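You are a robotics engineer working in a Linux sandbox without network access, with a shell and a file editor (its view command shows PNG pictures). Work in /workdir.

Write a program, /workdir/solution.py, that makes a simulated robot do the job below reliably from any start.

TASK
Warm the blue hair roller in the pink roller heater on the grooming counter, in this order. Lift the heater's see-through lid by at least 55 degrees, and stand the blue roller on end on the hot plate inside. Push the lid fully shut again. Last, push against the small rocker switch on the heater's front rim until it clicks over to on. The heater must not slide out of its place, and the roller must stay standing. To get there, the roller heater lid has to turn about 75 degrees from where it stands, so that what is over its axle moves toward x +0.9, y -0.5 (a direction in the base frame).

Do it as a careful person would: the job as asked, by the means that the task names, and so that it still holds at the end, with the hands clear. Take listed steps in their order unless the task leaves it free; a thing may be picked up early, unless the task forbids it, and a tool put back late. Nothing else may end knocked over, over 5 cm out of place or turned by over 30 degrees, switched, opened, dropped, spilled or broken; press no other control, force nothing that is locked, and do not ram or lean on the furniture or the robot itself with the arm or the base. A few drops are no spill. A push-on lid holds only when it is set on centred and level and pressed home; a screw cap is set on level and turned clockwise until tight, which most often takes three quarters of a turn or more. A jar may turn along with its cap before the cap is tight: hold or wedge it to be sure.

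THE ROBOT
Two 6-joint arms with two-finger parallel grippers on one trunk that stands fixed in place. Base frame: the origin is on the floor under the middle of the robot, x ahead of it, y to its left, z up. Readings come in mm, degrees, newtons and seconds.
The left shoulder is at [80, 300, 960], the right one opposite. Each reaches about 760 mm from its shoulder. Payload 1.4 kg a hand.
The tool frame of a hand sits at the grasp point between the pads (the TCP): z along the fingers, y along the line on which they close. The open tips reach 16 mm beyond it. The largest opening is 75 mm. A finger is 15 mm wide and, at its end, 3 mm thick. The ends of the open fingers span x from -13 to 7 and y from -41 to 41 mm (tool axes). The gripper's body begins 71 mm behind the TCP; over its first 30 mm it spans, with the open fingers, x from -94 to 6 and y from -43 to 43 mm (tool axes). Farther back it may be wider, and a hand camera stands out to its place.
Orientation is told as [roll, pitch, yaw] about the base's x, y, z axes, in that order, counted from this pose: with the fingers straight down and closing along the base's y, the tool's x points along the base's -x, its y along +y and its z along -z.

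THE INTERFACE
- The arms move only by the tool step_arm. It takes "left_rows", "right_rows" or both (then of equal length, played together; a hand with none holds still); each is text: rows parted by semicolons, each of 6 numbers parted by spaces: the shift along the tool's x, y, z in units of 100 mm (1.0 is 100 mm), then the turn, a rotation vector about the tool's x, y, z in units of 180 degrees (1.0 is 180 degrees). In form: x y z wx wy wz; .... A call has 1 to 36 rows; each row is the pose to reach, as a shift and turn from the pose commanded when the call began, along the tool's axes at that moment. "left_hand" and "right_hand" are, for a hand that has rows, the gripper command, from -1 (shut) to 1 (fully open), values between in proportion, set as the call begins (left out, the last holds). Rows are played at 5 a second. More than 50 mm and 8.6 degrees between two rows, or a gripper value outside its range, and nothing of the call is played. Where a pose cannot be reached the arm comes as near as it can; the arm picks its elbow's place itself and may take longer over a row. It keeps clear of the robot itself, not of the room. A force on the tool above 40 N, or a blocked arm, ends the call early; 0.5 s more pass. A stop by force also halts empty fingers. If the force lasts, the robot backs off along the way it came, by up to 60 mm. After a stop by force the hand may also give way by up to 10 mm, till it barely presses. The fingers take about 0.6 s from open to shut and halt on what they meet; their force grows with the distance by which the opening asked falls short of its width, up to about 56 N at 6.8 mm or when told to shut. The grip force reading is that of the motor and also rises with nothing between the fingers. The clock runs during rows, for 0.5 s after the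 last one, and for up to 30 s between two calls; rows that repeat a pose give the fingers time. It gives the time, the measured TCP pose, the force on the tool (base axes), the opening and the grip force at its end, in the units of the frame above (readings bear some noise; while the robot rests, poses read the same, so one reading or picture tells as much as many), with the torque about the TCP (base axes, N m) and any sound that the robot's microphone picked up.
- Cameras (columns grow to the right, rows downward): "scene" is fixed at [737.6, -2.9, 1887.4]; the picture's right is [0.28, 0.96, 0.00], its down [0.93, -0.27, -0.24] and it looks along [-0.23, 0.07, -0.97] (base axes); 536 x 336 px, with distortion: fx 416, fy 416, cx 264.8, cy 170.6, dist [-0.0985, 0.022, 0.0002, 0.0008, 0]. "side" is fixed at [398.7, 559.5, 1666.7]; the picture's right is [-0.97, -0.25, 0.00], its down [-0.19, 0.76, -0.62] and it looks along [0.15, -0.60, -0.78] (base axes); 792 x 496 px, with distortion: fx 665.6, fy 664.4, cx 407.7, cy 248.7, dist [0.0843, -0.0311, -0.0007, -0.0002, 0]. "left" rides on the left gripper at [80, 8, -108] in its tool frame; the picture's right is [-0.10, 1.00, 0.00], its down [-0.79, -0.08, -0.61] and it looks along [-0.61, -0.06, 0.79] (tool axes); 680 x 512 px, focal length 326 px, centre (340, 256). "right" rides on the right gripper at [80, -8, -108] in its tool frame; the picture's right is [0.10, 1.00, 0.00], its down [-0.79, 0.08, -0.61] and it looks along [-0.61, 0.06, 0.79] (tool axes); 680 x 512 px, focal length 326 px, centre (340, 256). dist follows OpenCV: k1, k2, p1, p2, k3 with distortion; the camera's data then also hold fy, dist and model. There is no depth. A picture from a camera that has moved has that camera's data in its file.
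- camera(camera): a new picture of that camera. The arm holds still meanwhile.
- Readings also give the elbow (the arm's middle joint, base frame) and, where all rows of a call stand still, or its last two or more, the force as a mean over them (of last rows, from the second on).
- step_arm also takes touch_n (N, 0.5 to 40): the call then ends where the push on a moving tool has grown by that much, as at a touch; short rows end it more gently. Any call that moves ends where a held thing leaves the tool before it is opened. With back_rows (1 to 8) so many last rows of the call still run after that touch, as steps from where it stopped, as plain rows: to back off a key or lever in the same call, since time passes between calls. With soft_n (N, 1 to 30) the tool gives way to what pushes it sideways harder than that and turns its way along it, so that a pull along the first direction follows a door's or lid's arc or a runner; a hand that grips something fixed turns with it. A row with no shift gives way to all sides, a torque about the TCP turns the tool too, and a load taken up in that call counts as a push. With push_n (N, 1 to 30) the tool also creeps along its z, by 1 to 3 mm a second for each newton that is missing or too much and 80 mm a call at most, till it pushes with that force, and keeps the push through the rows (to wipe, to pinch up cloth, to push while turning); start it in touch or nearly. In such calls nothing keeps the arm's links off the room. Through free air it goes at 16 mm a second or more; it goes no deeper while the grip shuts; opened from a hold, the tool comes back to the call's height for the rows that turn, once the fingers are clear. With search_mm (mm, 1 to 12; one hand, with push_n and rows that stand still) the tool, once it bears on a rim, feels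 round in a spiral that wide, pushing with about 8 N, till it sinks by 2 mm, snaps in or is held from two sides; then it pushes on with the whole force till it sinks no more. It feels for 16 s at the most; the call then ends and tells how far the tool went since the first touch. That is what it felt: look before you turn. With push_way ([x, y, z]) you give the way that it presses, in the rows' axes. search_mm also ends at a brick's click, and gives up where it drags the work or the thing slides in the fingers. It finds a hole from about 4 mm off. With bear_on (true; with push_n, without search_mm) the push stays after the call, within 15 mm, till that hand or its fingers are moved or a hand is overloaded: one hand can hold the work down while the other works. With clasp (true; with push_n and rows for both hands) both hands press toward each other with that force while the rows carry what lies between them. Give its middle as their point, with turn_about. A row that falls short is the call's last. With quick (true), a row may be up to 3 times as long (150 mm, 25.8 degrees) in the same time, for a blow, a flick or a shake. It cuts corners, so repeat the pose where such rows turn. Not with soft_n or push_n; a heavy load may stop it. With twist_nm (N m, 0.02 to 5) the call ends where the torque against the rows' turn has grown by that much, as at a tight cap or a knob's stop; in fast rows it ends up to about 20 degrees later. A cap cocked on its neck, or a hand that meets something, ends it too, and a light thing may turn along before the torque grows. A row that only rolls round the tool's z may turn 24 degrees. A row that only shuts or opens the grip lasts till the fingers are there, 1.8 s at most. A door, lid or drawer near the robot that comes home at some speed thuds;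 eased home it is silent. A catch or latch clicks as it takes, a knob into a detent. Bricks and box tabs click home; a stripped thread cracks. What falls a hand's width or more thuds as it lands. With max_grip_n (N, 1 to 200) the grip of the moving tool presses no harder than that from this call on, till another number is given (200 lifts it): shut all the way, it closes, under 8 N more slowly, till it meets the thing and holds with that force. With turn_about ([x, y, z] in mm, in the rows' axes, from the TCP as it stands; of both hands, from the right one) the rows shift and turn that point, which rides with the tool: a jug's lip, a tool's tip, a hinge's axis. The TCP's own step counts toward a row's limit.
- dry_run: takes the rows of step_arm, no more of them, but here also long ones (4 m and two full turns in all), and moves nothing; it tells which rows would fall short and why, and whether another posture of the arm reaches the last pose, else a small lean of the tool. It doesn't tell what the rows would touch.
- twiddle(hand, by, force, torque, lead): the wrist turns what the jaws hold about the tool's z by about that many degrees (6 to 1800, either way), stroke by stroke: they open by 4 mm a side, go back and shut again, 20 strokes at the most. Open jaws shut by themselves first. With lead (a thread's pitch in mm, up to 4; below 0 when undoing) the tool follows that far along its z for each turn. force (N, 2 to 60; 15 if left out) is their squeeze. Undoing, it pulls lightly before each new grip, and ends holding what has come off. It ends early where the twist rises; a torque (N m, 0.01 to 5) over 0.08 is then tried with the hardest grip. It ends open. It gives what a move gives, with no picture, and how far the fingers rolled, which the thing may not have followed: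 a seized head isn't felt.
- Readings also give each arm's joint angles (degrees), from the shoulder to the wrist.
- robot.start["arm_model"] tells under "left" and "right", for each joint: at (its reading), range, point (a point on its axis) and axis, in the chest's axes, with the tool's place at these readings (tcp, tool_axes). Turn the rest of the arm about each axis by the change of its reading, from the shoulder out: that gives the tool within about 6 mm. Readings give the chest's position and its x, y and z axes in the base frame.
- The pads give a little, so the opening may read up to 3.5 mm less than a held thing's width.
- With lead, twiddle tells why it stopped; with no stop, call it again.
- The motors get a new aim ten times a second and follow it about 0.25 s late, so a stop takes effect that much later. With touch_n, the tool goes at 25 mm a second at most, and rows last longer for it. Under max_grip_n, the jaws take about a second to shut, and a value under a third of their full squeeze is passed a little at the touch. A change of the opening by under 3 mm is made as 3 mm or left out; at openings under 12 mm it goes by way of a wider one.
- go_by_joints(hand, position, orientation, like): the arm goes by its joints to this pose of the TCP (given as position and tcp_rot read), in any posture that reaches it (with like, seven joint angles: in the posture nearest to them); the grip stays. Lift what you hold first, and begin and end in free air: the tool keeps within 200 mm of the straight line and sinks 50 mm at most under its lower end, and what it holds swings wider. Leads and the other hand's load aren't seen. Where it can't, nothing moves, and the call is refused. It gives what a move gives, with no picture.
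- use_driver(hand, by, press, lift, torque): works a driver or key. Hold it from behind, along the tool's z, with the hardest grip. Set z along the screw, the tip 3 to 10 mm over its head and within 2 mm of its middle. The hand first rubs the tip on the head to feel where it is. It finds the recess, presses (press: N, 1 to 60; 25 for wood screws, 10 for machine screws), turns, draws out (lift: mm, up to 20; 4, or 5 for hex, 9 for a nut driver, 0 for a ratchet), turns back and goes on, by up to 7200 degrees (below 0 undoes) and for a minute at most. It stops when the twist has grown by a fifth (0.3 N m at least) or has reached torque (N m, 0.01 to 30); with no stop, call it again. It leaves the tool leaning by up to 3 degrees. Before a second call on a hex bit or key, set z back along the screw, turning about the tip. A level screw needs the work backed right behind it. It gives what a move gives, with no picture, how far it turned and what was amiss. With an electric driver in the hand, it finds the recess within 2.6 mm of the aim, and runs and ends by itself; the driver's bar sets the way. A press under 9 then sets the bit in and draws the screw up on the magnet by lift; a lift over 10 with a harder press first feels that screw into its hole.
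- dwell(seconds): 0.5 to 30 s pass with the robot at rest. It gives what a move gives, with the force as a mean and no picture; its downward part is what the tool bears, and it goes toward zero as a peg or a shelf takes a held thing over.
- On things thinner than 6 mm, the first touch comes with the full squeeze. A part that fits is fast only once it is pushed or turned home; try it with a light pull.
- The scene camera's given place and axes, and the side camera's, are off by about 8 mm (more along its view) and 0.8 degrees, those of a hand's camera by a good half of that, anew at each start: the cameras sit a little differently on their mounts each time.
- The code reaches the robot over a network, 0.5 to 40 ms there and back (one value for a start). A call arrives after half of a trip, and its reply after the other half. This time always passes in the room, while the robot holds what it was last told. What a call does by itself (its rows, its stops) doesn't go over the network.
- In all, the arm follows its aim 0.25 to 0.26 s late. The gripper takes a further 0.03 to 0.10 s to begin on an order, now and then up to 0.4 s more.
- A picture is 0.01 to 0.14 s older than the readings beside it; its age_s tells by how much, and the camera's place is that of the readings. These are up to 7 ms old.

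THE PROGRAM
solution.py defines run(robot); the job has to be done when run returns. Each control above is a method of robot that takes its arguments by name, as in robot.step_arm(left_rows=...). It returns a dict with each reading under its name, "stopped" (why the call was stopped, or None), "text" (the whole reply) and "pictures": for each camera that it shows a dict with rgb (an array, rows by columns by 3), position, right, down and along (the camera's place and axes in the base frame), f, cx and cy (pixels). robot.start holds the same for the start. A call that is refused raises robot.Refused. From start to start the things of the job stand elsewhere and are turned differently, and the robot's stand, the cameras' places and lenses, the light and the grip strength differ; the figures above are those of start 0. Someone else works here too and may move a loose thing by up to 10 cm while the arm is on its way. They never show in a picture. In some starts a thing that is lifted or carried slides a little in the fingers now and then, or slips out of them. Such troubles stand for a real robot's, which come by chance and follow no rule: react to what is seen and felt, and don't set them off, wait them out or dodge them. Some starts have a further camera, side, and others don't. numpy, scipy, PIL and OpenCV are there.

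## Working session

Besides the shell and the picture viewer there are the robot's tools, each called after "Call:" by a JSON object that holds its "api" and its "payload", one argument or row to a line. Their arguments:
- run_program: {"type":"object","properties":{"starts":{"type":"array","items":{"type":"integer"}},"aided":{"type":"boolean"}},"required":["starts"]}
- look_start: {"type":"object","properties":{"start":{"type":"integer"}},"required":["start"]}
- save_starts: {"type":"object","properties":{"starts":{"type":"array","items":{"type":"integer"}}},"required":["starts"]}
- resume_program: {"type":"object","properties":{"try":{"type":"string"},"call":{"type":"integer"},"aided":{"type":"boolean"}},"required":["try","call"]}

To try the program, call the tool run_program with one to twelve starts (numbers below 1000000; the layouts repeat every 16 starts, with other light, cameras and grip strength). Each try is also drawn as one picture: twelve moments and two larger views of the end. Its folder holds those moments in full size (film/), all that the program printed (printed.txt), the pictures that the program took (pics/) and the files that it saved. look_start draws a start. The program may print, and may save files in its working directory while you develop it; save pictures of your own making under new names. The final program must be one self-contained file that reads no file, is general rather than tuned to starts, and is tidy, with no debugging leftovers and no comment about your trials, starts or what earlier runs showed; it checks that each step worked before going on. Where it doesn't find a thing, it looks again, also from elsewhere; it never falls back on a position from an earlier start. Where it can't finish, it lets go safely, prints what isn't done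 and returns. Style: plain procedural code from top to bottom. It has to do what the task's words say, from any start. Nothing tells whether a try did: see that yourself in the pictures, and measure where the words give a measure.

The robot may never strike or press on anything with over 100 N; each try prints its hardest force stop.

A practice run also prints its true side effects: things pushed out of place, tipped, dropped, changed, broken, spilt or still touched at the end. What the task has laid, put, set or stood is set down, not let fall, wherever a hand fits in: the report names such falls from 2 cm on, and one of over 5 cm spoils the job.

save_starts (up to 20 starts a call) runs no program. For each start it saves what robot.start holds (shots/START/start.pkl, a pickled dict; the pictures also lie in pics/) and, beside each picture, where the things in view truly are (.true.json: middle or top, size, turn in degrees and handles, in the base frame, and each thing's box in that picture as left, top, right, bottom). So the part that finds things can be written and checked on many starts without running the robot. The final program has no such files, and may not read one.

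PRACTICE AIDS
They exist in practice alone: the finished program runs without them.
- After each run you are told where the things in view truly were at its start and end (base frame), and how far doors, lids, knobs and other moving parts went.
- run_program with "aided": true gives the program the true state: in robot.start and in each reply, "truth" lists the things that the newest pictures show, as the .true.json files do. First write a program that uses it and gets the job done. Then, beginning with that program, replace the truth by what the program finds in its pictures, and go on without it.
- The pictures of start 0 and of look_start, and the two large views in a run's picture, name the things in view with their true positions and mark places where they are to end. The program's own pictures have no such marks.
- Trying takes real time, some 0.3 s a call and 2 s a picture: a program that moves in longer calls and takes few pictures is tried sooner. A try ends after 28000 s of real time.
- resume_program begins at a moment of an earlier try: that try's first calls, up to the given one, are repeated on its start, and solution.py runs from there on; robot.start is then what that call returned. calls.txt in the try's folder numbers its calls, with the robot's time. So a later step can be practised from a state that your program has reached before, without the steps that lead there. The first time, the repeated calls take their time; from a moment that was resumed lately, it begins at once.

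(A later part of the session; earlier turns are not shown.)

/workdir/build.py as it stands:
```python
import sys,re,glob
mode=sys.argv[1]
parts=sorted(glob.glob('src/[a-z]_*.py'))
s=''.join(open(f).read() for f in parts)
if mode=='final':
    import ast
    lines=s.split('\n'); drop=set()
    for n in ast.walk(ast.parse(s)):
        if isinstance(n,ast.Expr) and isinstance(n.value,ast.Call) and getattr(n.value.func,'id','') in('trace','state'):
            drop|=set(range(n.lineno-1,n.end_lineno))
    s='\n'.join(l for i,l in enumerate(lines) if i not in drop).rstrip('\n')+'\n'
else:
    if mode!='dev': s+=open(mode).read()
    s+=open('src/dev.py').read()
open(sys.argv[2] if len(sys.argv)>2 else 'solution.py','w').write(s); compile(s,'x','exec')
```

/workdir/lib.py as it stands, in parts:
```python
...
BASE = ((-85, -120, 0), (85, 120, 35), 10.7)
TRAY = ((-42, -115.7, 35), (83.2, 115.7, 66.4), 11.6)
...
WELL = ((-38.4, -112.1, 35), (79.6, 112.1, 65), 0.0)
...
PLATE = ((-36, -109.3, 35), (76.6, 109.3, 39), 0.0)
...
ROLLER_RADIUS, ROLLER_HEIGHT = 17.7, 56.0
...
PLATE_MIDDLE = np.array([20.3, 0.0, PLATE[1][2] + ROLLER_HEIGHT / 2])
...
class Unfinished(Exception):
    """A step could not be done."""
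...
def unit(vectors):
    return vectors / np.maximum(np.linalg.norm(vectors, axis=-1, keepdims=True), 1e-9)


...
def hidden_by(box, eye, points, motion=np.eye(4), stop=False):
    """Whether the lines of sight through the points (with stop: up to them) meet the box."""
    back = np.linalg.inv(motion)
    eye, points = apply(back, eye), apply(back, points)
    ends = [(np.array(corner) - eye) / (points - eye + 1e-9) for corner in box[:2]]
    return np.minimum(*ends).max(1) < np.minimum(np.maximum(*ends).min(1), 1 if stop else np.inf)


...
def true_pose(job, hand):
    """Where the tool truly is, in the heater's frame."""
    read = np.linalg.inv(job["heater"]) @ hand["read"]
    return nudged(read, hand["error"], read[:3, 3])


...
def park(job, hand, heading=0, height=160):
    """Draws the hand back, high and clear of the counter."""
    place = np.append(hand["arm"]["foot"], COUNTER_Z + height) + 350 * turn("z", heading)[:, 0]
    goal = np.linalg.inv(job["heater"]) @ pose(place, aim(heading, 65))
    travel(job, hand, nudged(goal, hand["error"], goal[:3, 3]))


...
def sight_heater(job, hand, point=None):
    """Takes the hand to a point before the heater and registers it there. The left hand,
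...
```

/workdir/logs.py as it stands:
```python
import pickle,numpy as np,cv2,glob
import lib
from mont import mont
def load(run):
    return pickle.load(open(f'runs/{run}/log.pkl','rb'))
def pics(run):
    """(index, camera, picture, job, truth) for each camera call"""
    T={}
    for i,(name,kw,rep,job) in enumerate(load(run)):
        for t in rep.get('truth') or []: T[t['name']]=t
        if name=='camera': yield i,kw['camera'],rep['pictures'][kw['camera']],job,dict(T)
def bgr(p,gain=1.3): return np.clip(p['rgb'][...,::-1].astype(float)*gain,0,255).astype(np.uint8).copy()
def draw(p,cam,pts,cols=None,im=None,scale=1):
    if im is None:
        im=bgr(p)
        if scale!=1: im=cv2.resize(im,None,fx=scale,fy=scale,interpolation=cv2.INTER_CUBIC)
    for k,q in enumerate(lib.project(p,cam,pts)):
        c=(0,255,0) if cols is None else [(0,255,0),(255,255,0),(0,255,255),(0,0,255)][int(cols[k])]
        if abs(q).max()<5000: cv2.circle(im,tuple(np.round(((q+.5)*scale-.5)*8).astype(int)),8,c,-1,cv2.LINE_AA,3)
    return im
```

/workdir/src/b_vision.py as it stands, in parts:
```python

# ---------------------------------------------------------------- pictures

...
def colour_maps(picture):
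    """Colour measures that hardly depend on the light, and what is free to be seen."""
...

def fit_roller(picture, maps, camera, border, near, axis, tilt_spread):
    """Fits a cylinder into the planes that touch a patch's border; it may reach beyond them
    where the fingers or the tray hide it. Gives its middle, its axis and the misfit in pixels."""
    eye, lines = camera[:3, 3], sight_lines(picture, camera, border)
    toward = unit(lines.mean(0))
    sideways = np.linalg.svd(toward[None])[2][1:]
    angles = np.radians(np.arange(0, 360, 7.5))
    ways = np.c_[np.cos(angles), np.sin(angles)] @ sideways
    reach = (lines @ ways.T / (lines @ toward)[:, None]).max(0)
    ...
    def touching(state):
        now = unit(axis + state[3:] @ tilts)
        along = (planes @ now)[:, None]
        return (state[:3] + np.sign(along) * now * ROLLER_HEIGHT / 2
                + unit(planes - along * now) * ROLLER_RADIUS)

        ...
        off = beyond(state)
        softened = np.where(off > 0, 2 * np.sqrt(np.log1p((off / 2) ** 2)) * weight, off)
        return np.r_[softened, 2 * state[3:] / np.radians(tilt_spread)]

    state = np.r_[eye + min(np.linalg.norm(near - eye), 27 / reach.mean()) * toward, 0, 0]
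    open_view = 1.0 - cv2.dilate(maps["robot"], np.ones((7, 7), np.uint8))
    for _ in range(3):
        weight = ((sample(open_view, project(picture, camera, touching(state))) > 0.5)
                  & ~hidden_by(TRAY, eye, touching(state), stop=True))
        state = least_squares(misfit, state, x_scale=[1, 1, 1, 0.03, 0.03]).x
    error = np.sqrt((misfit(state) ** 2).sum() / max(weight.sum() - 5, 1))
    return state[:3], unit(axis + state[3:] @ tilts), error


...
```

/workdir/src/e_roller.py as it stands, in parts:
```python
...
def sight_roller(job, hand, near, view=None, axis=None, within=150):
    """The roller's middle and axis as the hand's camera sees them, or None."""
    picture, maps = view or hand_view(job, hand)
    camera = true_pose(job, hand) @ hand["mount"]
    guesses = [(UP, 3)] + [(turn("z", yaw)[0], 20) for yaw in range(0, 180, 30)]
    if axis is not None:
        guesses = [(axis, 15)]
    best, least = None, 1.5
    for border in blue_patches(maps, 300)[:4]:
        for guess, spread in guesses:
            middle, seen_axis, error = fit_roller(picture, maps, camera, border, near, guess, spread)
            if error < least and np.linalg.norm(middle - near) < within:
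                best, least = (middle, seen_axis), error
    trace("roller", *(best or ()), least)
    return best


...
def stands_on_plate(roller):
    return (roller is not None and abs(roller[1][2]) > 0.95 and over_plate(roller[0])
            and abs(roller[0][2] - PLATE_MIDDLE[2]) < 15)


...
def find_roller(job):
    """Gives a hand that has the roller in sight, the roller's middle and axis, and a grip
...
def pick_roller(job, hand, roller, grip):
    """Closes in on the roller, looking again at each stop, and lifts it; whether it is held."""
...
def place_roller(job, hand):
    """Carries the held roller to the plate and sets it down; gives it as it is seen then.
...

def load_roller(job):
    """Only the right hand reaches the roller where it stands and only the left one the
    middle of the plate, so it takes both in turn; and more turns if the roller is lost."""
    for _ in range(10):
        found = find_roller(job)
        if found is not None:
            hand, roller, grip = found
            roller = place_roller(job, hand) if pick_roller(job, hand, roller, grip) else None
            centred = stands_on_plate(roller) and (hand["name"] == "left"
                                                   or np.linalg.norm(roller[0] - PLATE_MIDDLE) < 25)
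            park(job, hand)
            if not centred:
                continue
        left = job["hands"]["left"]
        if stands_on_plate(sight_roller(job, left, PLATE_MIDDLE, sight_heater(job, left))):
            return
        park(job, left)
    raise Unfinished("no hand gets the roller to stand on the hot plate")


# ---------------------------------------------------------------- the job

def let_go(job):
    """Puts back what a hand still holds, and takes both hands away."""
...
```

```bash
cd /workdir && python3 - <<'E'
def sub(path,old,new,count=1):
    s=open(path).read(); assert old in s,(path,old[:60]); open(path,'w').write(s.replace(old,new,count))
p='src/b_vision.py'
sub(p,'''                  & ~hidden_by(TRAY, eye, touching(state), stop=True))''','''                  & ~hidden_by_heater(eye, touching(state)))''')
sub(p,'''def fit_roller(''','''def hidden_by_heater(eye, points):
    """Whether the heater's base or a wall of its tray may stand between the eye and the points."""
    top = TRAY[1][2] + 3
    tray = (TRAY[0], (*TRAY[1][:2], top))
    mouth = ((*WELL[0][:2], top), (*WELL[1][:2], top + 0.1))
    base, tray, mouth = (hidden_by(box, eye, points, stop=True) for box in (BASE, tray, mouth))
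    return (base | tray) & ~mouth


def fit_roller(''')
p='src/e_roller.py'
sub(p,'''            if error < least and np.linalg.norm(middle - near) < within:''','''            if axis is None:
                lowest = (middle[2] - abs(seen_axis[2]) * ROLLER_HEIGHT / 2
                          - np.hypot(*seen_axis[:2]) * ROLLER_RADIUS)
                error += max(min(abs(lowest), abs(lowest - PLATE[1][2])) - 8, 0) / 20
            if error < least and np.linalg.norm(middle - near) < within:''')
E
python3 build.py dev lib.py; cat > t37.py <<'E'
# re-run every roller sighting of a run's log with the present code
from logs import *
from lib import *
import lib,glob,re,sys,json
got=[]
lib.trace=lambda *a:got.append(a)
for run in sys.argv[1:]:
    L=load(run); near=None; row=[]
    for l in open(f'runs/{run}/log.txt'):
        m=re.match(r'\[(\d+)\] roller (.*)',l)
        if not m: continue
        i=int(m[1]); old=json.loads('['+m[2].replace('] ','],')+']')
        if len(old)>1: near=np.array(old[0])
        name,kw,rep,job=L[i]; c=kw['camera']; j=L[min(i+1,len(L)-1)][3]; h=j['hands'][c]; h['read']=job['hands'][c]['read']
        p=rep['pictures'][c]; held=job['hands'][c].get('held')
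        ax=None if held is None else true_pose(j,h)[:3,:3]@held[1]
        s=sight_roller(j,h,near+(6,-5,4),(p,colour_maps(p)),ax); e=got[-1][-1]
        if s is None: row.append('%d:-'%i)
        elif len(old)==1: row.append('%d:new(%d,%d,%d|%.2f e%.1f)'%(i,*s[0],abs(s[1][2]),e))
        else:
            d=s[0]-near; a=np.degrees(np.arccos(min(1,abs(s[1]@unit(np.array(old[1]))))))
            row.append('.' if np.linalg.norm(d)<2 and a<7 else '%d:(%d,%d,%d|%d e%.1f)'%(i,*d.round(),a,e))
    print(run,*row,flush=True)
E
(python3 t37.py 018_start26 018_start27 018_start29 > v/o1.txt &); python3 t37.py 018_start30 017_start5 017_start2 017_start0; cat v/o1.txt
```

```text
018_start30 . 41:new(106,-296,25|1.00 e0.4) . . . . . . . . . . . 87:new(5,-76,71|1.00 e0.2) . . 99:new(1,-78,70|1.00 e0.2) . . . 115:new(2,-75,71|1.00 e0.3) . . 127:new(1,-79,70|1.00 e0.2) . . . 142:new(4,-78,71|1.00 e0.2) . . 154:new(2,-79,71|1.00 e0.1) . . 166:new(2,-77,70|1.00 e0.1) . . 178:new(1,-77,70|1.00 e0.2)
017_start5 . . . . . . . . . . . . . . . . . . . . . 132:- . . . . . . . .
017_start2 . 39:new(133,-260,26|1.00 e0.5) . . . . . . . . . . . .
017_start0 . . . . . . . . . 74:(0,2,8|18 e0.9) 77:(-7,-52,88|1 e0.0) . . . . . . . . . . . . . . . . . . . . . . . . . . . . . . . . . . . .
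018_start26 . . . . . . . . . . . 75:new(10,-81,74|1.00 e0.2) . . . 91:new(8,-82,73|1.00 e0.3) . . . 107:new(10,-80,74|1.00 e0.4) . . . 123:new(9,-81,74|1.00 e0.3) . . . 139:new(9,-79,74|1.00 e0.3) . . . 155:new(8,-82,73|1.00 e0.3) . . . 170:new(12,-79,75|1.00 e0.3) . . . 186:new(9,-79,74|1.00 e0.3) . . . 202:new(9,-80,74|1.00 e0.3)
018_start27 . . . . . . . . . . . . . . . . 128:(15,-1,6|2 e1.1)
018_start29 . 41:new(146,-233,33|1.00 e0.4) . . . . . . . . . 79:new(4,-79,76|1.00 e0.4) . 89:new(4,-78,75|1.00 e0.3) . 99:new(5,-79,75|1.00 e0.2) . 109:new(6,-79,76|1.00 e0.3) . 119:new(6,-78,76|1.00 e0.3) . 129:new(5,-78,75|1.00 e0.3) . 139:new(4,-79,76|1.00 e0.3) . 149:new(6,-79,76|1.00 e0.3)
```

```bash
cd /workdir && python3 - <<'E'
p='src/e_roller.py'
s=open(p).read()
a=s.index('def load_roller('); b=s.index('# ---------------------------------------------------------------- the job')
s=s[:a]+'''def load_roller(job):
    """The right hand reaches the roller and the plate's near end, the left hand the plate's
    middle, so it mostly takes both in turn; and more turns if the roller is lost on the way."""
    left, turns_on_plate = job["hands"]["left"], 0
    for _ in range(10):
        found = find_roller(job)
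        if found is not None:
            hand, roller, grip = found
            turns_on_plate += stands_on_plate(roller)
            roller = place_roller(job, hand) if pick_roller(job, hand, roller, grip) else None
            if stands_on_plate(roller) and hand is left:
                return
            park(job, hand)
        if found is None or turns_on_plate >= 2:
            if stands_on_plate(sight_roller(job, left, PLATE_MIDDLE, sight_heater(job, left))):
                return
            if found is None and job.get("missed"):
                break
            park(job, left)
    raise Unfinished("no hand gets the roller to stand on the hot plate")


'''+s[b:]
s=s.replace('''    left, turns_on_plate = job["hands"]["left"], 0
    for _ in range(10):
        found = find_roller(job)
        if found is not None:''','''    left, turns_on_plate, misses = job["hands"]["left"], 0, 0
    for _ in range(10):
        found = find_roller(job)
        misses += found is None
        if found is not None:''').replace('''            if found is None and job.get("missed"):
                break
            park(job, left)
''','''            park(job, left)
        if misses == 3:
            break
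''')
open(p,'w').write(s)
E
python3 build.py dev lib.py; python3 build.py dev
```

```text
(no output)
```

Call:
{"api": "run_program", "payload": {
  "starts": [26,29,30,31,34]
}}

```text
start 26: the program ran to its end; ended at 365 s after 231 calls; force stops 0; side effects: roller set was pushed out of place; picture: runs/019_start26/film.png
truly, at the start (base frame, mm): roller heater lid middle [683.0, 148.0, 950.0], turned to -0.0 degrees (shut 0.0, open 95.0); blue hair roller middle [613.0, -133.0, 878.0], turned 106.0 degrees; roller heater hot plate top [684.0, 148.0, 889.0], turned -120.0 degrees; roller heater switch middle [569.0, 116.0, 889.0], turned to -12.0 degrees (shut -12.0, open 12.0); comb middle [524.0, -140.0, 852.0], turned -98.0 degrees; orange flannel middle [595.0, -421.0, 853.0], its own corners [[464.0, -334.0, 853.0], [506.0, -548.0, 853.0], [722.0, -506.0, 853.0], [680.0, -292.0, 853.0]], 100% lying open; roller heater middle [667.0, 158.0, 882.0], turned -120.0 degrees; electric toothbrush middle [694.0, -200.0, 958.0], turned -90.0 degrees; hair dryer middle [727.0, 490.0, 889.0], turned -90.0 degrees; hair dryer switch middle [724.0, 442.0, 904.0], slid to 0.0 (shut 0.0, open 20.0); pink bath sponge middle [574.0, -620.0, 870.0]; grooming counter top drawer middle [640.0, 0.0, 709.0], slid to 0.0 (shut 0.0, open 336.0)
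truly, at the end (base frame, mm): roller heater lid middle [739.0, 121.0, 950.0], turned to -0.0 degrees (shut 0.0, open 95.0); blue hair roller middle [745.0, 126.0, 917.0], turned 145.0 degrees; roller heater hot plate top [741.0, 121.0, 889.0], turned -106.0 degrees; roller heater switch middle [637.0, 62.0, 889.0], turned to -12.0 degrees (shut -12.0, open 12.0); comb middle [524.0, -140.0, 852.0], turned -98.0 degrees; orange flannel middle [595.0, -421.0, 853.0], its own corners [[464.0, -334.0, 853.0], [506.0, -548.0, 853.0], [722.0, -506.0, 853.0], [680.0, -292.0, 853.0]], 100% lying open; electric toothbrush middle [694.0, -200.0, 958.0], turned -90.0 degrees; hair dryer middle [727.0, 490.0, 889.0], turned -90.0 degrees; hair dryer switch middle [724.0, 442.0, 904.0], slid to 0.0 (shut 0.0, open 20.0); pink bath sponge middle [574.0, -620.0, 870.0]; roller heater middle [721.0, 126.0, 882.0], turned -106.0 degrees; hand soap pump head middle [821.0, -450.0, 1004.0], slid to -0.0 (shut 0.0, open 16.0)
truly, parts that move: roller heater lid turns from 0 (shut) to 95 (open) degrees: -0 at the start, -0 to 82.9 on the way, -0 at the end; roller heater switch turns from -12 (shut) to 12 (open) degrees: -12 at the start, -12 to -12 on the way, -12 at the end; hair dryer switch slides from 0 (shut) to 20 (open) mm: 0 at the start, 0 to 0 on the way, 0 at the end; grooming counter top drawer slides from 0 (shut) to 336 (open) mm: 0 at the start, 0 to 0 on the way, 0 at the end; hand soap pump head slides from 0 (shut) to 16 (open) mm: -0 at the start, -0 to -0 on the way, -0 at the end; counter power point second switch turns from -12 (shut) to 12 (open) degrees: 12 at the start, 12 to 12 on the way, 12 at the end; counter power point third switch turns from -12 (shut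) to 12 (open) degrees: 12 at the start, 12 to 12 on the way, 12 at the end; counter power point first switch turns from -12 (shut) to 12 (open) degrees: 12 at the start, 12 to 12 on the way, 12 at the end
Not done: shut the lid, switch on (the lid does not stay shut).

start 29: the program ran to its end; ended at 359 s after 232 calls; force stops 0; side effects: none; picture: runs/019_start29/film.png
truly, at the start (base frame, mm): roller heater lid middle [733.0, 48.0, 950.0], turned to -0.0 degrees (shut 0.0, open 95.0); blue hair roller middle [672.0, -276.0, 878.0], turned 118.0 degrees; roller heater hot plate top [734.0, 48.0, 889.0], turned -120.0 degrees; roller heater switch middle [619.0, 16.0, 889.0], turned to -12.0 degrees (shut -12.0, open 12.0); comb middle [574.0, -240.0, 852.0], turned -98.0 degrees; orange flannel middle [645.0, -521.0, 853.0], its own corners [[514.0, -434.0, 853.0], [556.0, -648.0, 853.0], [772.0, -606.0, 853.0], [730.0, -392.0, 853.0]], 100% lying open; hair dryer middle [777.0, 390.0, 889.0], turned -90.0 degrees; electric toothbrush middle [744.0, -300.0, 958.0], turned -90.0 degrees; grooming counter top drawer middle [690.0, -100.0, 709.0], slid to 0.0 (shut 0.0, open 336.0); roller heater middle [717.0, 58.0, 882.0], turned -120.0 degrees
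truly, at the end (base frame, mm): roller heater lid middle [758.0, 35.0, 950.0], turned to -0.0 degrees (shut 0.0, open 95.0); blue hair roller middle [757.0, 33.0, 917.0], turned 142.0 degrees; roller heater hot plate top [759.0, 34.0, 889.0], turned -115.0 degrees; roller heater switch middle [647.0, -7.0, 889.0], turned to -12.0 degrees (shut -12.0, open 12.0); comb middle [574.0, -240.0, 852.0], turned -98.0 degrees; electric toothbrush middle [744.0, -300.0, 958.0], turned -90.0 degrees; hair dryer middle [777.0, 390.0, 889.0], turned -90.0 degrees; orange flannel middle [645.0, -521.0, 853.0], its own corners [[514.0, -434.0, 853.0], [556.0, -648.0, 853.0], [772.0, -606.0, 853.0], [730.0, -392.0, 853.0]], 100% lying open; roller heater middle [741.0, 43.0, 882.0], turned -115.0 degrees
truly, parts that move: roller heater lid turns from 0 (shut) to 95 (open) degrees: -0 at the start, -0 to 79.7 on the way, -0 at the end; roller heater switch turns from -12 (shut) to 12 (open) degrees: -12 at the start, -12 to -12 on the way, -12 at the end; grooming counter top drawer slides from 0 (shut) to 336 (open) mm: 0 at the start, 0 to 0 on the way, 0 at the end; counter power point second switch turns from -12 (shut) to 12 (open) degrees: 12 at the start, 12 to 12 on the way, 12 at the end; counter power point third switch turns from -12 (shut) to 12 (open) degrees: 12 at the start, 12 to 12 on the way, 12 at the end; counter power point fourth switch turns from -12 (shut) to 12 (open) degrees: -12 at the start, -12 to -12 on the way, -12 at the end; hand soap pump head slides from 0 (shut) to 16 (open) mm: -0 at the start, -0 to -0 on the way, -0 at the end; hair dryer switch slides from 0 (shut) to 20 (open) mm: 0 at the start, 0 to 0 on the way, 0 at the end
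Not done: shut the lid, switch on (the lid does not stay shut).

start 30: the program ran to its end; ended at 203 s after 148 calls; force stops 0; side effects: none; picture: runs/019_start30/film.png
truly, at the start (base frame, mm): roller heater lid middle [683.0, 148.0, 950.0], turned to -0.0 degrees (shut 0.0, open 95.0); blue hair roller middle [619.0, -90.0, 878.0], turned -136.0 degrees; roller heater hot plate top [684.0, 148.0, 889.0], turned -120.0 degrees; roller heater switch middle [569.0, 116.0, 889.0], turned to -12.0 degrees (shut -12.0, open 12.0); comb middle [524.0, -140.0, 852.0], turned -98.0 degrees; orange flannel middle [595.0, -421.0, 853.0], its own corners [[464.0, -334.0, 853.0], [506.0, -548.0, 853.0], [722.0, -506.0, 853.0], [680.0, -292.0, 853.0]], 100% lying open; roller heater middle [667.0, 158.0, 882.0], turned -120.0 degrees; electric toothbrush middle [694.0, -200.0, 958.0], turned -90.0 degrees; hair dryer middle [727.0, 490.0, 889.0], turned -90.0 degrees; pink bath sponge middle [574.0, -620.0, 870.0]; grooming counter top drawer middle [640.0, 0.0, 709.0], slid to 0.0 (shut 0.0, open 336.0)
truly, at the end (base frame, mm): roller heater lid middle [683.0, 148.0, 950.0], turned to -0.0 degrees (shut 0.0, open 95.0); blue hair roller middle [688.0, 215.0, 917.0], turned -101.0 degrees; roller heater hot plate top [684.0, 148.0, 889.0], turned -120.0 degrees; roller heater switch middle [568.0, 117.0, 889.0], turned to 12.0 degrees (shut -12.0, open 12.0); comb middle [524.0, -140.0, 852.0], turned -98.0 degrees; orange flannel middle [595.0, -421.0, 853.0], its own corners [[464.0, -334.0, 853.0], [506.0, -548.0, 853.0], [722.0, -506.0, 853.0], [680.0, -292.0, 853.0]], 100% lying open; electric toothbrush middle [694.0,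 -200.0, 958.0], turned -90.0 degrees; roller heater middle [667.0, 158.0, 882.0], turned -120.0 degrees; hair dryer middle [727.0, 490.0, 889.0], turned -90.0 degrees; pink bath sponge middle [574.0, -620.0, 870.0]; hand soap pump head middle [821.0, -450.0, 1004.0], slid to -0.0 (shut 0.0, open 16.0)
truly, parts that move: roller heater lid turns from 0 (shut) to 95 (open) degrees: -0 at the start, -0 to 74.6 on the way, -0 at the end; roller heater switch turns from -12 (shut) to 12 (open) degrees: -12 at the start, -12 to 12 on the way, 12 at the end; grooming counter top drawer slides from 0 (shut) to 336 (open) mm: 0 at the start, 0 to 0 on the way, 0 at the end; hand soap pump head slides from 0 (shut) to 16 (open) mm: -0 at the start, -0 to -0 on the way, -0 at the end; counter power point fourth switch turns from -12 (shut) to 12 (open) degrees: -12 at the start, -12 to -12 on the way, -12 at the end; hair dryer switch slides from 0 (shut) to 20 (open) mm: 0 at the start, 0 to 0 on the way, 0 at the end; counter power point third switch turns from -12 (shut) to 12 (open) degrees: 12 at the start, 12 to 12 on the way, 12 at the end; counter power point first switch turns from -12 (shut) to 12 (open) degrees: 12 at the start, 12 to 12 on the way, 12 at the end

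start 31: the program ran to its end; ended at 207 s after 150 calls; force stops 0; side effects: none; picture: runs/019_start31/film.png
truly, at the start (base frame, mm): roller heater lid middle [683.0, 148.0, 950.0], turned to -0.0 degrees (shut 0.0, open 95.0); blue hair roller middle [645.0, -106.0, 878.0], turned 151.0 degrees; roller heater hot plate top [684.0, 148.0, 889.0], turned -120.0 degrees; roller heater switch middle [569.0, 116.0, 889.0], turned to -12.0 degrees (shut -12.0, open 12.0); comb middle [524.0, -140.0, 852.0], turned -98.0 degrees; orange flannel middle [595.0, -421.0, 853.0], its own corners [[464.0, -334.0, 853.0], [506.0, -548.0, 853.0], [722.0, -506.0, 853.0], [680.0, -292.0, 853.0]], 100% lying open; roller heater middle [667.0, 158.0, 882.0], turned -120.0 degrees; electric toothbrush middle [694.0, -200.0, 958.0], turned -90.0 degrees; hair dryer middle [727.0, 490.0, 889.0], turned -90.0 degrees; hair dryer switch middle [724.0, 442.0, 904.0], slid to 0.0 (shut 0.0, open 20.0); pink bath sponge middle [574.0, -620.0, 870.0]; grooming counter top drawer middle [640.0, 0.0, 709.0], slid to 0.0 (shut 0.0, open 336.0)
truly, at the end (base frame, mm): roller heater lid middle [683.0, 148.0, 950.0], turned to -0.0 degrees (shut 0.0, open 95.0); blue hair roller middle [681.0, 153.0, 917.0], turned 172.0 degrees; roller heater hot plate top [684.0, 147.0, 889.0], turned -120.0 degrees; roller heater switch middle [567.0, 117.0, 889.0], turned to 12.0 degrees (shut -12.0, open 12.0); comb middle [524.0, -140.0, 852.0], turned -98.0 degrees; orange flannel middle [595.0, -421.0, 853.0], its own corners [[464.0, -334.0, 853.0], [506.0, -548.0, 853.0], [722.0, -506.0, 853.0], [680.0, -292.0, 853.0]], 100% lying open; electric toothbrush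 middle [694.0, -200.0, 958.0], turned -90.0 degrees; roller heater middle [667.0, 157.0, 882.0], turned -120.0 degrees; hair dryer middle [727.0, 490.0, 889.0], turned -90.0 degrees; hair dryer switch middle [724.0, 442.0, 904.0], slid to 0.0 (shut 0.0, open 20.0); pink bath sponge middle [574.0, -620.0, 870.0]; hand soap pump head middle [821.0, -450.0, 1004.0], slid to -0.0 (shut 0.0, open 16.0)
truly, parts that move: roller heater lid turns from 0 (shut) to 95 (open) degrees: -0 at the start, -0 to 74.9 on the way, -0 at the end; roller heater switch turns from -12 (shut) to 12 (open) degrees: -12 at the start, -12 to 12 on the way, 12 at the end; hair dryer switch slides from 0 (shut) to 20 (open) mm: 0 at the start, 0 to 0 on the way, 0 at the end; grooming counter top drawer slides from 0 (shut) to 336 (open) mm: 0 at the start, 0 to 0 on the way, 0 at the end; hand soap pump head slides from 0 (shut) to 16 (open) mm: -0 at the start, -0 to -0 on the way, -0 at the end; counter power point second switch turns from -12 (shut) to 12 (open) degrees: 12 at the start, 12 to 12 on the way, 12 at the end; counter power point third switch turns from -12 (shut) to 12 (open) degrees: 12 at the start, 12 to 12 on the way, 12 at the end; counter power point first switch turns from -12 (shut) to 12 (open) degrees: 12 at the start, 12 to 12 on the way, 12 at the end

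start 34: the program ran to its end; ended at 205 s after 147 calls; force stops 0; side effects: none; picture: runs/019_start34/film.png
truly, at the start (base frame, mm): roller heater lid middle [733.0, 98.0, 950.0], turned to -0.0 degrees (shut 0.0, open 95.0); blue hair roller middle [691.0, -125.0, 878.0], turned -167.0 degrees; roller heater hot plate top [734.0, 98.0, 889.0], turned -120.0 degrees; roller heater switch middle [619.0, 66.0, 889.0], turned to -12.0 degrees (shut -12.0, open 12.0); comb middle [574.0, -190.0, 852.0], turned -98.0 degrees; orange flannel middle [645.0, -471.0, 853.0], its own corners [[514.0, -384.0, 853.0], [556.0, -598.0, 853.0], [772.0, -556.0, 853.0], [730.0, -342.0, 853.0]], 100% lying open; hair dryer middle [777.0, 440.0, 889.0], turned -90.0 degrees; electric toothbrush middle [744.0, -250.0, 958.0], turned -90.0 degrees; roller heater middle [717.0, 108.0, 882.0], turned -120.0 degrees; hair dryer switch middle [774.0, 392.0, 904.0], slid to 0.0 (shut 0.0, open 20.0); grooming counter top drawer middle [690.0, -50.0, 709.0], slid to 0.0 (shut 0.0, open 336.0)
truly, at the end (base frame, mm): roller heater lid middle [733.0, 98.0, 950.0], turned to -0.0 degrees (shut 0.0, open 95.0); blue hair roller middle [728.0, 94.0, 917.0], turned -136.0 degrees; roller heater hot plate top [734.0, 97.0, 889.0], turned -120.0 degrees; roller heater switch middle [617.0, 67.0, 889.0], turned to 12.0 degrees (shut -12.0, open 12.0); comb middle [574.0, -190.0, 852.0], turned -98.0 degrees; orange flannel middle [645.0, -471.0, 853.0], its own corners [[514.0, -384.0, 853.0], [556.0, -598.0, 853.0], [772.0, -556.0, 853.0], [730.0, -342.0, 853.0]], 100% lying open; electric toothbrush middle [744.0, -250.0, 958.0], turned -90.0 degrees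; hair dryer middle [777.0, 440.0, 889.0], turned -90.0 degrees; roller heater middle [717.0, 107.0, 882.0], turned -120.0 degrees; hair dryer switch middle [774.0, 392.0, 904.0], slid to 0.0 (shut 0.0, open 20.0)
truly, parts that move: roller heater lid turns from 0 (shut) to 95 (open) degrees: -0 at the start, -0 to 75.2 on the way, -0 at the end; roller heater switch turns from -12 (shut) to 12 (open) degrees: -12 at the start, -12 to 12 on the way, 12 at the end; hair dryer switch slides from 0 (shut) to 20 (open) mm: 0 at the start, 0 to 0 on the way, 0 at the end; grooming counter top drawer slides from 0 (shut) to 336 (open) mm: 0 at the start, 0 to 0 on the way, 0 at the end; counter power point second switch turns from -12 (shut) to 12 (open) degrees: 12 at the start, 12 to 12 on the way, 12 at the end; counter power point third switch turns from -12 (shut) to 12 (open) degrees: 12 at the start, 12 to 12 on the way, 12 at the end; counter power point first switch turns from -12 (shut) to 12 (open) degrees: 12 at the start, 12 to 12 on the way, 12 at the end; counter power point fourth switch turns from -12 (shut) to 12 (open) degrees: -12 at the start, -12 to -12 on the way, -12 at the end
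```

```bash
cd /workdir && ls && cat src/a_head.py && cat src/d_lid.py
```

```text
ba.pkl
ba.py
backup_dev_014.py
brief.sh
build.py
build_dev.py
cam.py
dev_vis.py
e0.py
e1.py
e2.py
e_drop.py
e_sw.py
explore_lib.py
fing.py
fit.py
kin.py
lib.py
logs.py
mont.py
old
pics
runs
sh.sh
shots
show.py
sm.py
solution.py
src
start0
t1.py
t10.py
t11.py
t12.py
t13.py
t14.py
t15.py
t2.py
t20.py
t21.py
t22.py
t23.py
t3.py
t30.py
t31.py
t32.py
t33.py
t34.py
t35.py
t36.py
t37.py
t4.py
t5.py
t6.py
t7.py
t8.py
t9.py
tools_truth.py
v
"""Warm the blue hair roller in the pink roller heater.

The left hand works the lid and the switch, the right hand carries the roller.
Lengths are in mm and poses are 4 x 4 matrices. Goals are given in the heater's
frame: origin on the counter under its middle, x toward its hinge, y to the left,
z up. A fixed camera finds the heater. Before each fine move the hand's own camera
is fitted to the heater's outline, which tells where that hand truly is.
"""
import itertools

import cv2
import numpy as np
from scipy.ndimage import gaussian_filter1d, map_coordinates
from scipy.optimize import least_squares
from scipy.spatial.transform import Rotation

COUNTER_Z = 850.0
NEAREST_X, FARTHEST_X = 430.0, 920.0
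UP = np.array([0.0, 0.0, 1.0])
FINGERS_DOWN = np.diag([-1.0, 1.0, -1.0])

# The heater's parts as boxes: low corner, high corner, edge radius.
BASE = ((-85, -120, 0), (85, 120, 35), 10.7)
TRAY = ((-42, -115.7, 35), (83.2, 115.7, 66.4), 11.6)
RIM = ((-39.6, -113.3, 35), (80.8, 113.3, 65), 0.0)
WELL = ((-38.4, -112.1, 35), (79.6, 112.1, 65), 0.0)
LID = ((-40.1, -117.6, 62.4), (86.4, 117.6, 112.3), 14.5)
TAB = ((-61.4, -25, 84.8), (-42, 25, 89.9), 2.0)
ROCKER = ((-75.8, -91.7, 35.5), (-53.6, -78.7, 41.8), 2.0)
PLATE = ((-36, -109.3, 35), (76.6, 109.3, 39), 0.0)
HINGE = np.array([85.2, 0.0, 65.7])
ROCKER_PIVOT = np.array([-64.7, -85.2, 35.0])
ROCKER_OFF, ROCKER_ON = 12.0, -12.0
LAMPS = (((-64.4, -40.0, 35.3), -1), ((-64.4, -19.9, 35.3), 1))

ROLLER_RADIUS, ROLLER_HEIGHT = 17.7, 56.0
# Where the roller's middle is when it stands in the middle of the plate.
PLATE_MIDDLE = np.array([20.3, 0.0, PLATE[1][2] + ROLLER_HEIGHT / 2])

# A finger's outline as its camera sees it (tool axes, y from its inner face).
FINGER = np.array([[-41.7, 0, -36], [-9.1, 0, 12.9], [7.5, 0, 12.3],
                   [7.5, 2.3, 12.3], [7.5, 6.4, -14], [7.5, 18.9, -44]])
FULL_OPENING = 75.0
CAMERA, CAMERA_RADIUS = np.array([80.0, 0.0, -108.0]), 16.0
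ARM_REACH = 790.0
GRIP_FORCE = 15.0
FINGER_ROOM = 18.0
HOVER, TRAVEL_HEIGHT = 42.0, 120.0
LEANS = (0, -3, 3, -6, 6, -9, 9)
POOR_MERIT = -35.0
LOWER_TIP = np.array([-3, -FULL_OPENING / 2, 16])
UPPER_PAD = np.array([-3.0, 31.0, 4.0])
SHUT_TIP = np.array([7.0, 0.0, 16.0])
HEATER_VIEW = {"left": (-150, 0, 155), "right": (-130, -200, 150)}
ROCKER_VIEW = (-116, -85, 103)
LID_WIDE_OPEN, LID_OPEN_ENOUGH = 73.0, 66.0


class Unfinished(Exception):
    """A step could not be done."""


# ---------------------------------------------------------------- geometry

def pose(position=(0, 0, 0), axes=None):
    matrix = np.eye(4)
    matrix[:3, 3] = position
    if axes is not None:
        matrix[:3, :3] = axes
    return matrix


def turn(axis, degrees):
    return Rotation.from_euler(axis, degrees, degrees=True).as_matrix()


def apply(matrix, points):
    return np.asarray(points, float) @ matrix[:3, :3].T + matrix[:3, 3]


def unit(vectors):
    return vectors / np.maximum(np.linalg.norm(vectors, axis=-1, keepdims=True), 1e-9)


def aim(heading, pitch, roll=0.0):
    """Tool axes for fingers that point along a heading, pitch degrees below level."""
    return turn("z", heading) @ turn("y", pitch - 90) @ FINGERS_DOWN @ turn("z", roll)


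def tool_pose(point, axes, tool_point=(0, 0, 0)):
    """The pose with these axes that puts a point of the tool at the given point."""
    return pose(np.asarray(point, float) - axes @ np.asarray(tool_point, float), axes)


def nudged(matrix, change, about):
    """The pose shifted by change[:3] and turned by change[3:6] about a point."""
    axes = Rotation.from_rotvec(change[3:6]).as_matrix()
    return pose(about + change[:3] - axes @ about, axes) @ matrix


def apart(first, second):
    """Distance and angle between two poses."""
    angle = Rotation.from_matrix(first[:3, :3].T @ second[:3, :3]).magnitude()
    return np.linalg.norm(first[:3, 3] - second[:3, 3]), np.degrees(angle)


def poses_along(stops, step):
    """Poses on straight lines from the first stop through the others, at most a step apart."""
    path = []
    for start, end in zip(stops, stops[1:]):
        distance, angle = apart(start, end)
        count = int(max(distance / step, angle / (step / 4.5))) + 1
        spin = Rotation.from_matrix(start[:3, :3].T @ end[:3, :3]).as_rotvec()
        path += [pose(start[:3, 3] + share * (end - start)[:3, 3],
                      start[:3, :3] @ Rotation.from_rotvec(share * spin).as_matrix())
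                 for share in np.arange(1, count + 1) / count]
    return path


def swung(pivot, degrees):
    """The motion of a part that turns about an axle along the heater's y."""
    axes = turn("y", degrees)
    return pose(pivot - axes @ pivot, axes)


def hidden_by(box, eye, points, motion=np.eye(4), stop=False):
    """Whether the lines of sight through the points (with stop: up to them) meet the box."""
    back = np.linalg.inv(motion)
    eye, points = apply(back, eye), apply(back, points)
    ends = [(np.array(corner) - eye) / (points - eye + 1e-9) for corner in box[:2]]
    return np.minimum(*ends).max(1) < np.minimum(np.maximum(*ends).min(1), 1 if stop else np.inf)



# ---------------------------------------------------------------- the heater

def find_heater(job):
    for overview in overviews(job):
        heater = heater_from_afar(*overview, job["lid"])
        if heater is not None:
            job["heater"], job["tall"] = heater, []
            for hand in job["hands"].values():
                hand["error"], hand["registered"] = np.zeros(6), None
            return
    raise Unfinished("the heater is not to be seen")


def sight_heater(job, hand, point=None):
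    """Takes the hand to a point before the heater and registers it there. The left hand,
    its fingers shut out of the way, also reads the angles of the lid and the rocker."""
    left = hand["name"] == "left"
    for back in (0, 30, 60):
        spot = np.add(point or HEATER_VIEW[hand["name"]], (-back, 0, back / 2))
        heading = heading_to(job, hand, spot) * (0.5 if left else 1)
        move(job, hand, steepest(job, hand, lambda pitch: pose(spot, aim(heading, pitch)),
                                 range(48, 25, -4)), opening=0 if left else FULL_OPENING)
        view = hand_view(job, hand)
        if (register(job, hand, view, afresh=True, lid_unknown=True)
                and np.linalg.norm(hand["error"][:2]) < 70):
            camera = true_pose(job, hand) @ hand["mount"]
            if left:
                job["lid"] = lid_angle_seen(*view, camera)
                job["rocker"] = rocker_angle_seen(*view, camera)
            state(job, hand, "lid %.1f rocker %.0f" % (job["lid"], job["rocker"]))
            return view
        park(job, hand)
        find_heater(job)
    raise Unfinished("the hand's camera does not make out the heater")


def on_edge(job, hand, point, tool_point=LOWER_TIP):
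    """The pose with the open fingers one above the other and a point of theirs at the point."""
    heading = np.clip(heading_to(job, hand, HINGE) - 12, -15, 15)
    return steepest(job, hand, lambda pitch: tool_pose(point, aim(heading, pitch, 90), tool_point),
                    range(10, -13, -2))


def flat_on(job, hand, point, tool_point):
    """The pose with the shut fingers nearly level and a point of their underside at the point."""
    heading = heading_to(job, hand, point)
    return steepest(job, hand, lambda pitch: tool_pose(point, aim(heading, pitch), tool_point),
                    range(16, -13, -2), spare=15)


def angle_about_hinge(point):
    return np.degrees(np.arctan2(point[2] - HINGE[2], HINGE[0] - point[0]))


def lift_lid(job, hand):
    """Slips the lower fingertip under the lid's tab and takes it along the tab's arc."""
    contact = np.array([-51, 0, TAB[0][2]])
    under = apply(swung(HINGE, job["lid"]), contact - 11 * UP)
    move(job, hand, pose((-125, 0, under[2] + 65), aim(0, 28, 45)),
         on_edge(job, hand, under - (40, 0, 0)), opening=FULL_OPENING)
    register(job, hand)
    goal = on_edge(job, hand, under - (22, 0, 0))
    move(job, hand, goal, step=10)
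    settle(job, hand, goal, within=2.5)
    if not register(job, hand):
        return
    goal = on_edge(job, hand, under)
    advance(job, hand, goal, step=6, rest=1)
    settle(job, hand, goal, within=2.5, tries=3)
    for _ in range(30):
        tip = apply(true_pose(job, hand), LOWER_TIP)
        angle = angle_about_hinge(tip) - angle_about_hinge(contact)
        outward = np.linalg.norm((tip - HINGE)[::2]) - np.linalg.norm(contact - HINGE)
        state(job, hand, "lift %.1f r %.1f" % (angle, outward), "scene")
        if angle > LID_WIDE_OPEN - 1 or outward > 16 or apart(hand["aim"], hand["read"])[0] > 55:
            break
        ahead = apply(swung(HINGE, min(angle + 6, LID_WIDE_OPEN + 1)), contact)
        # Where the shoulder turns from rising to reaching, its friction lifts the tip.
        keep = 0.25 if 21 < angle < 42 else 1.0
        if not advance(job, hand, on_edge(job, hand, ahead), keep, step=10, rest=0):
            break
    job["lid"] = max(angle, 0.0)
    shift(job, hand, apply(pose(axes=turn("y", job["lid"] / 2)), (-50, 0, -8)), step=12, rest=0)
    move(job, hand, pose((-125, 0, max(true_pose(job, hand)[2, 3] - 50, 140)), aim(0, 28, 45)), rest=0)


def open_lid(job, hand):
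    for _ in range(4):
        sight_heater(job, hand)
        if job["lid"] >= LID_OPEN_ENOUGH:
            return park(job, hand)
        lift_lid(job, hand)
    raise Unfinished("the lid does not open far enough")


def draw_lid(job, hand, depth):
    """Draws the steep lid forward with the upper finger's pad on the edge of its tab."""
    def pad_at(angle):
        edge = apply(swung(HINGE, angle), (TAB[0][0], 0, TAB[1][2]))
        return on_edge(job, hand, edge, UPPER_PAD)

    first = pad_at(job["lid"])
    move(job, hand, pose((-125, 0, first[2, 3]), aim(0, 28, 45)), pose((-60, 0, 14)) @ first,
         opening=2 * UPPER_PAD[1])
    settle(job, hand, pose((-60, 0, 14)) @ first, within=5, tries=3)
    move(job, hand, pose(14 * UP) @ first, step=12)
    state(job, hand, "above tab", "scene")
    for angle in np.linspace(job["lid"], 45, 8):
        move(job, hand, pose(depth * pressing_way(first)) @ pad_at(angle), step=6, rest=0)
        state(job, hand, "draw %.0f" % angle, "scene")
    shift(job, hand, (-60, 0, depth + 15), step=12, rest=0)
    move(job, hand, pose((-135, 0, 175), aim(0, 28, 45)), rest=0)
    job["lid"] = 45.0


def press_lid(job, hand, depth):
    """Eases the lid down and presses it home, the fingers flat on its upper front edge."""
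    def edge_at(angle):
        return flat_on(job, hand, apply(swung(HINGE, angle), (-37, -52, 111)), SHUT_TIP - (0, 0, 24))

    first, last = edge_at(job["lid"]), edge_at(0)
    move(job, hand, pose((-70, 0, 45)) @ first, pose(25 * UP) @ first, step=20)
    state(job, hand, "above edge", "scene")
    for angle in np.linspace(job["lid"], 0, 9):
        move(job, hand, edge_at(angle), step=5 if angle > 15 else 1, rest=0)
        state(job, hand, "down %.0f" % angle, "scene")
    for _ in range(4):
        shift(job, hand, depth / 4 * pressing_way(last), step=4, rest=0)
        state(job, hand, "home", "scene")
    move(job, hand, pose(35 * UP) @ last, step=12, rest=0)
    job["lid"] = 0.0


def close_lid(job, hand):
    """Gives the view in which the lid is seen shut."""
    for attempt in range(8):
        view = sight_heater(job, hand)
        if job["lid"] < 1 + attempt // 4:
            return view
        if job["lid"] > 53:
            draw_lid(job, hand, 10 + 6 * attempt)
        else:
            press_lid(job, hand, 25 + 8 * attempt)
    raise Unfinished("the lid does not stay shut")


def press_rocker(job, hand, firmer):
    """Presses the rocker's raised front end straight down with the shut fingers, harder
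    and nearer to its edge step by step, until it clicks."""
    end = np.array([-69.0, ROCKER_PIVOT[1], 43.0])
    heading = heading_to(job, hand, end)
    goal = steepest(job, hand, lambda pitch: tool_pose(end, aim(heading, pitch), SHUT_TIP),
                    range(48, 30, -3))
    move(job, hand, pose((-12, 0, 14)) @ goal, step=12)
    register(job, hand)
    advance(job, hand, pose(5 * UP) @ goal, step=5, rest=1)
    pressed, height = 0, np.inf
    for _ in range(24):
        way = pressing_way(goal) if pressed else -UP
        nearer = pose((-0.7 * max(pressed - firmer, 0), 0, 0)) @ goal
        moved = steer(job, hand, nearer, SHUT_TIP, 4 * way)
        before, height = height, apply(true_pose(job, hand), SHUT_TIP)[2]
        state(job, hand, "press %s" % np.round(apply(true_pose(job, hand), SHUT_TIP), 1), "scene")
        if job["clicked"] or not moved or height < BASE[1][2] - 1:
            break
        if pressed or (before - height < 2.5 and height < end[2] + 2):
            pressed += 1
    move(job, hand, pose((-12, 0, 30)) @ true_pose(job, hand), step=15, rest=0)


def switch_on(job, hand):
    for attempt in range(6):
        sight_heater(job, hand, ROCKER_VIEW)
        if job["rocker"] == ROCKER_ON:
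            return park(job, hand)
        press_rocker(job, hand, 2 + 3 * (attempt % 3))
    raise Unfinished("the switch does not click over")
```

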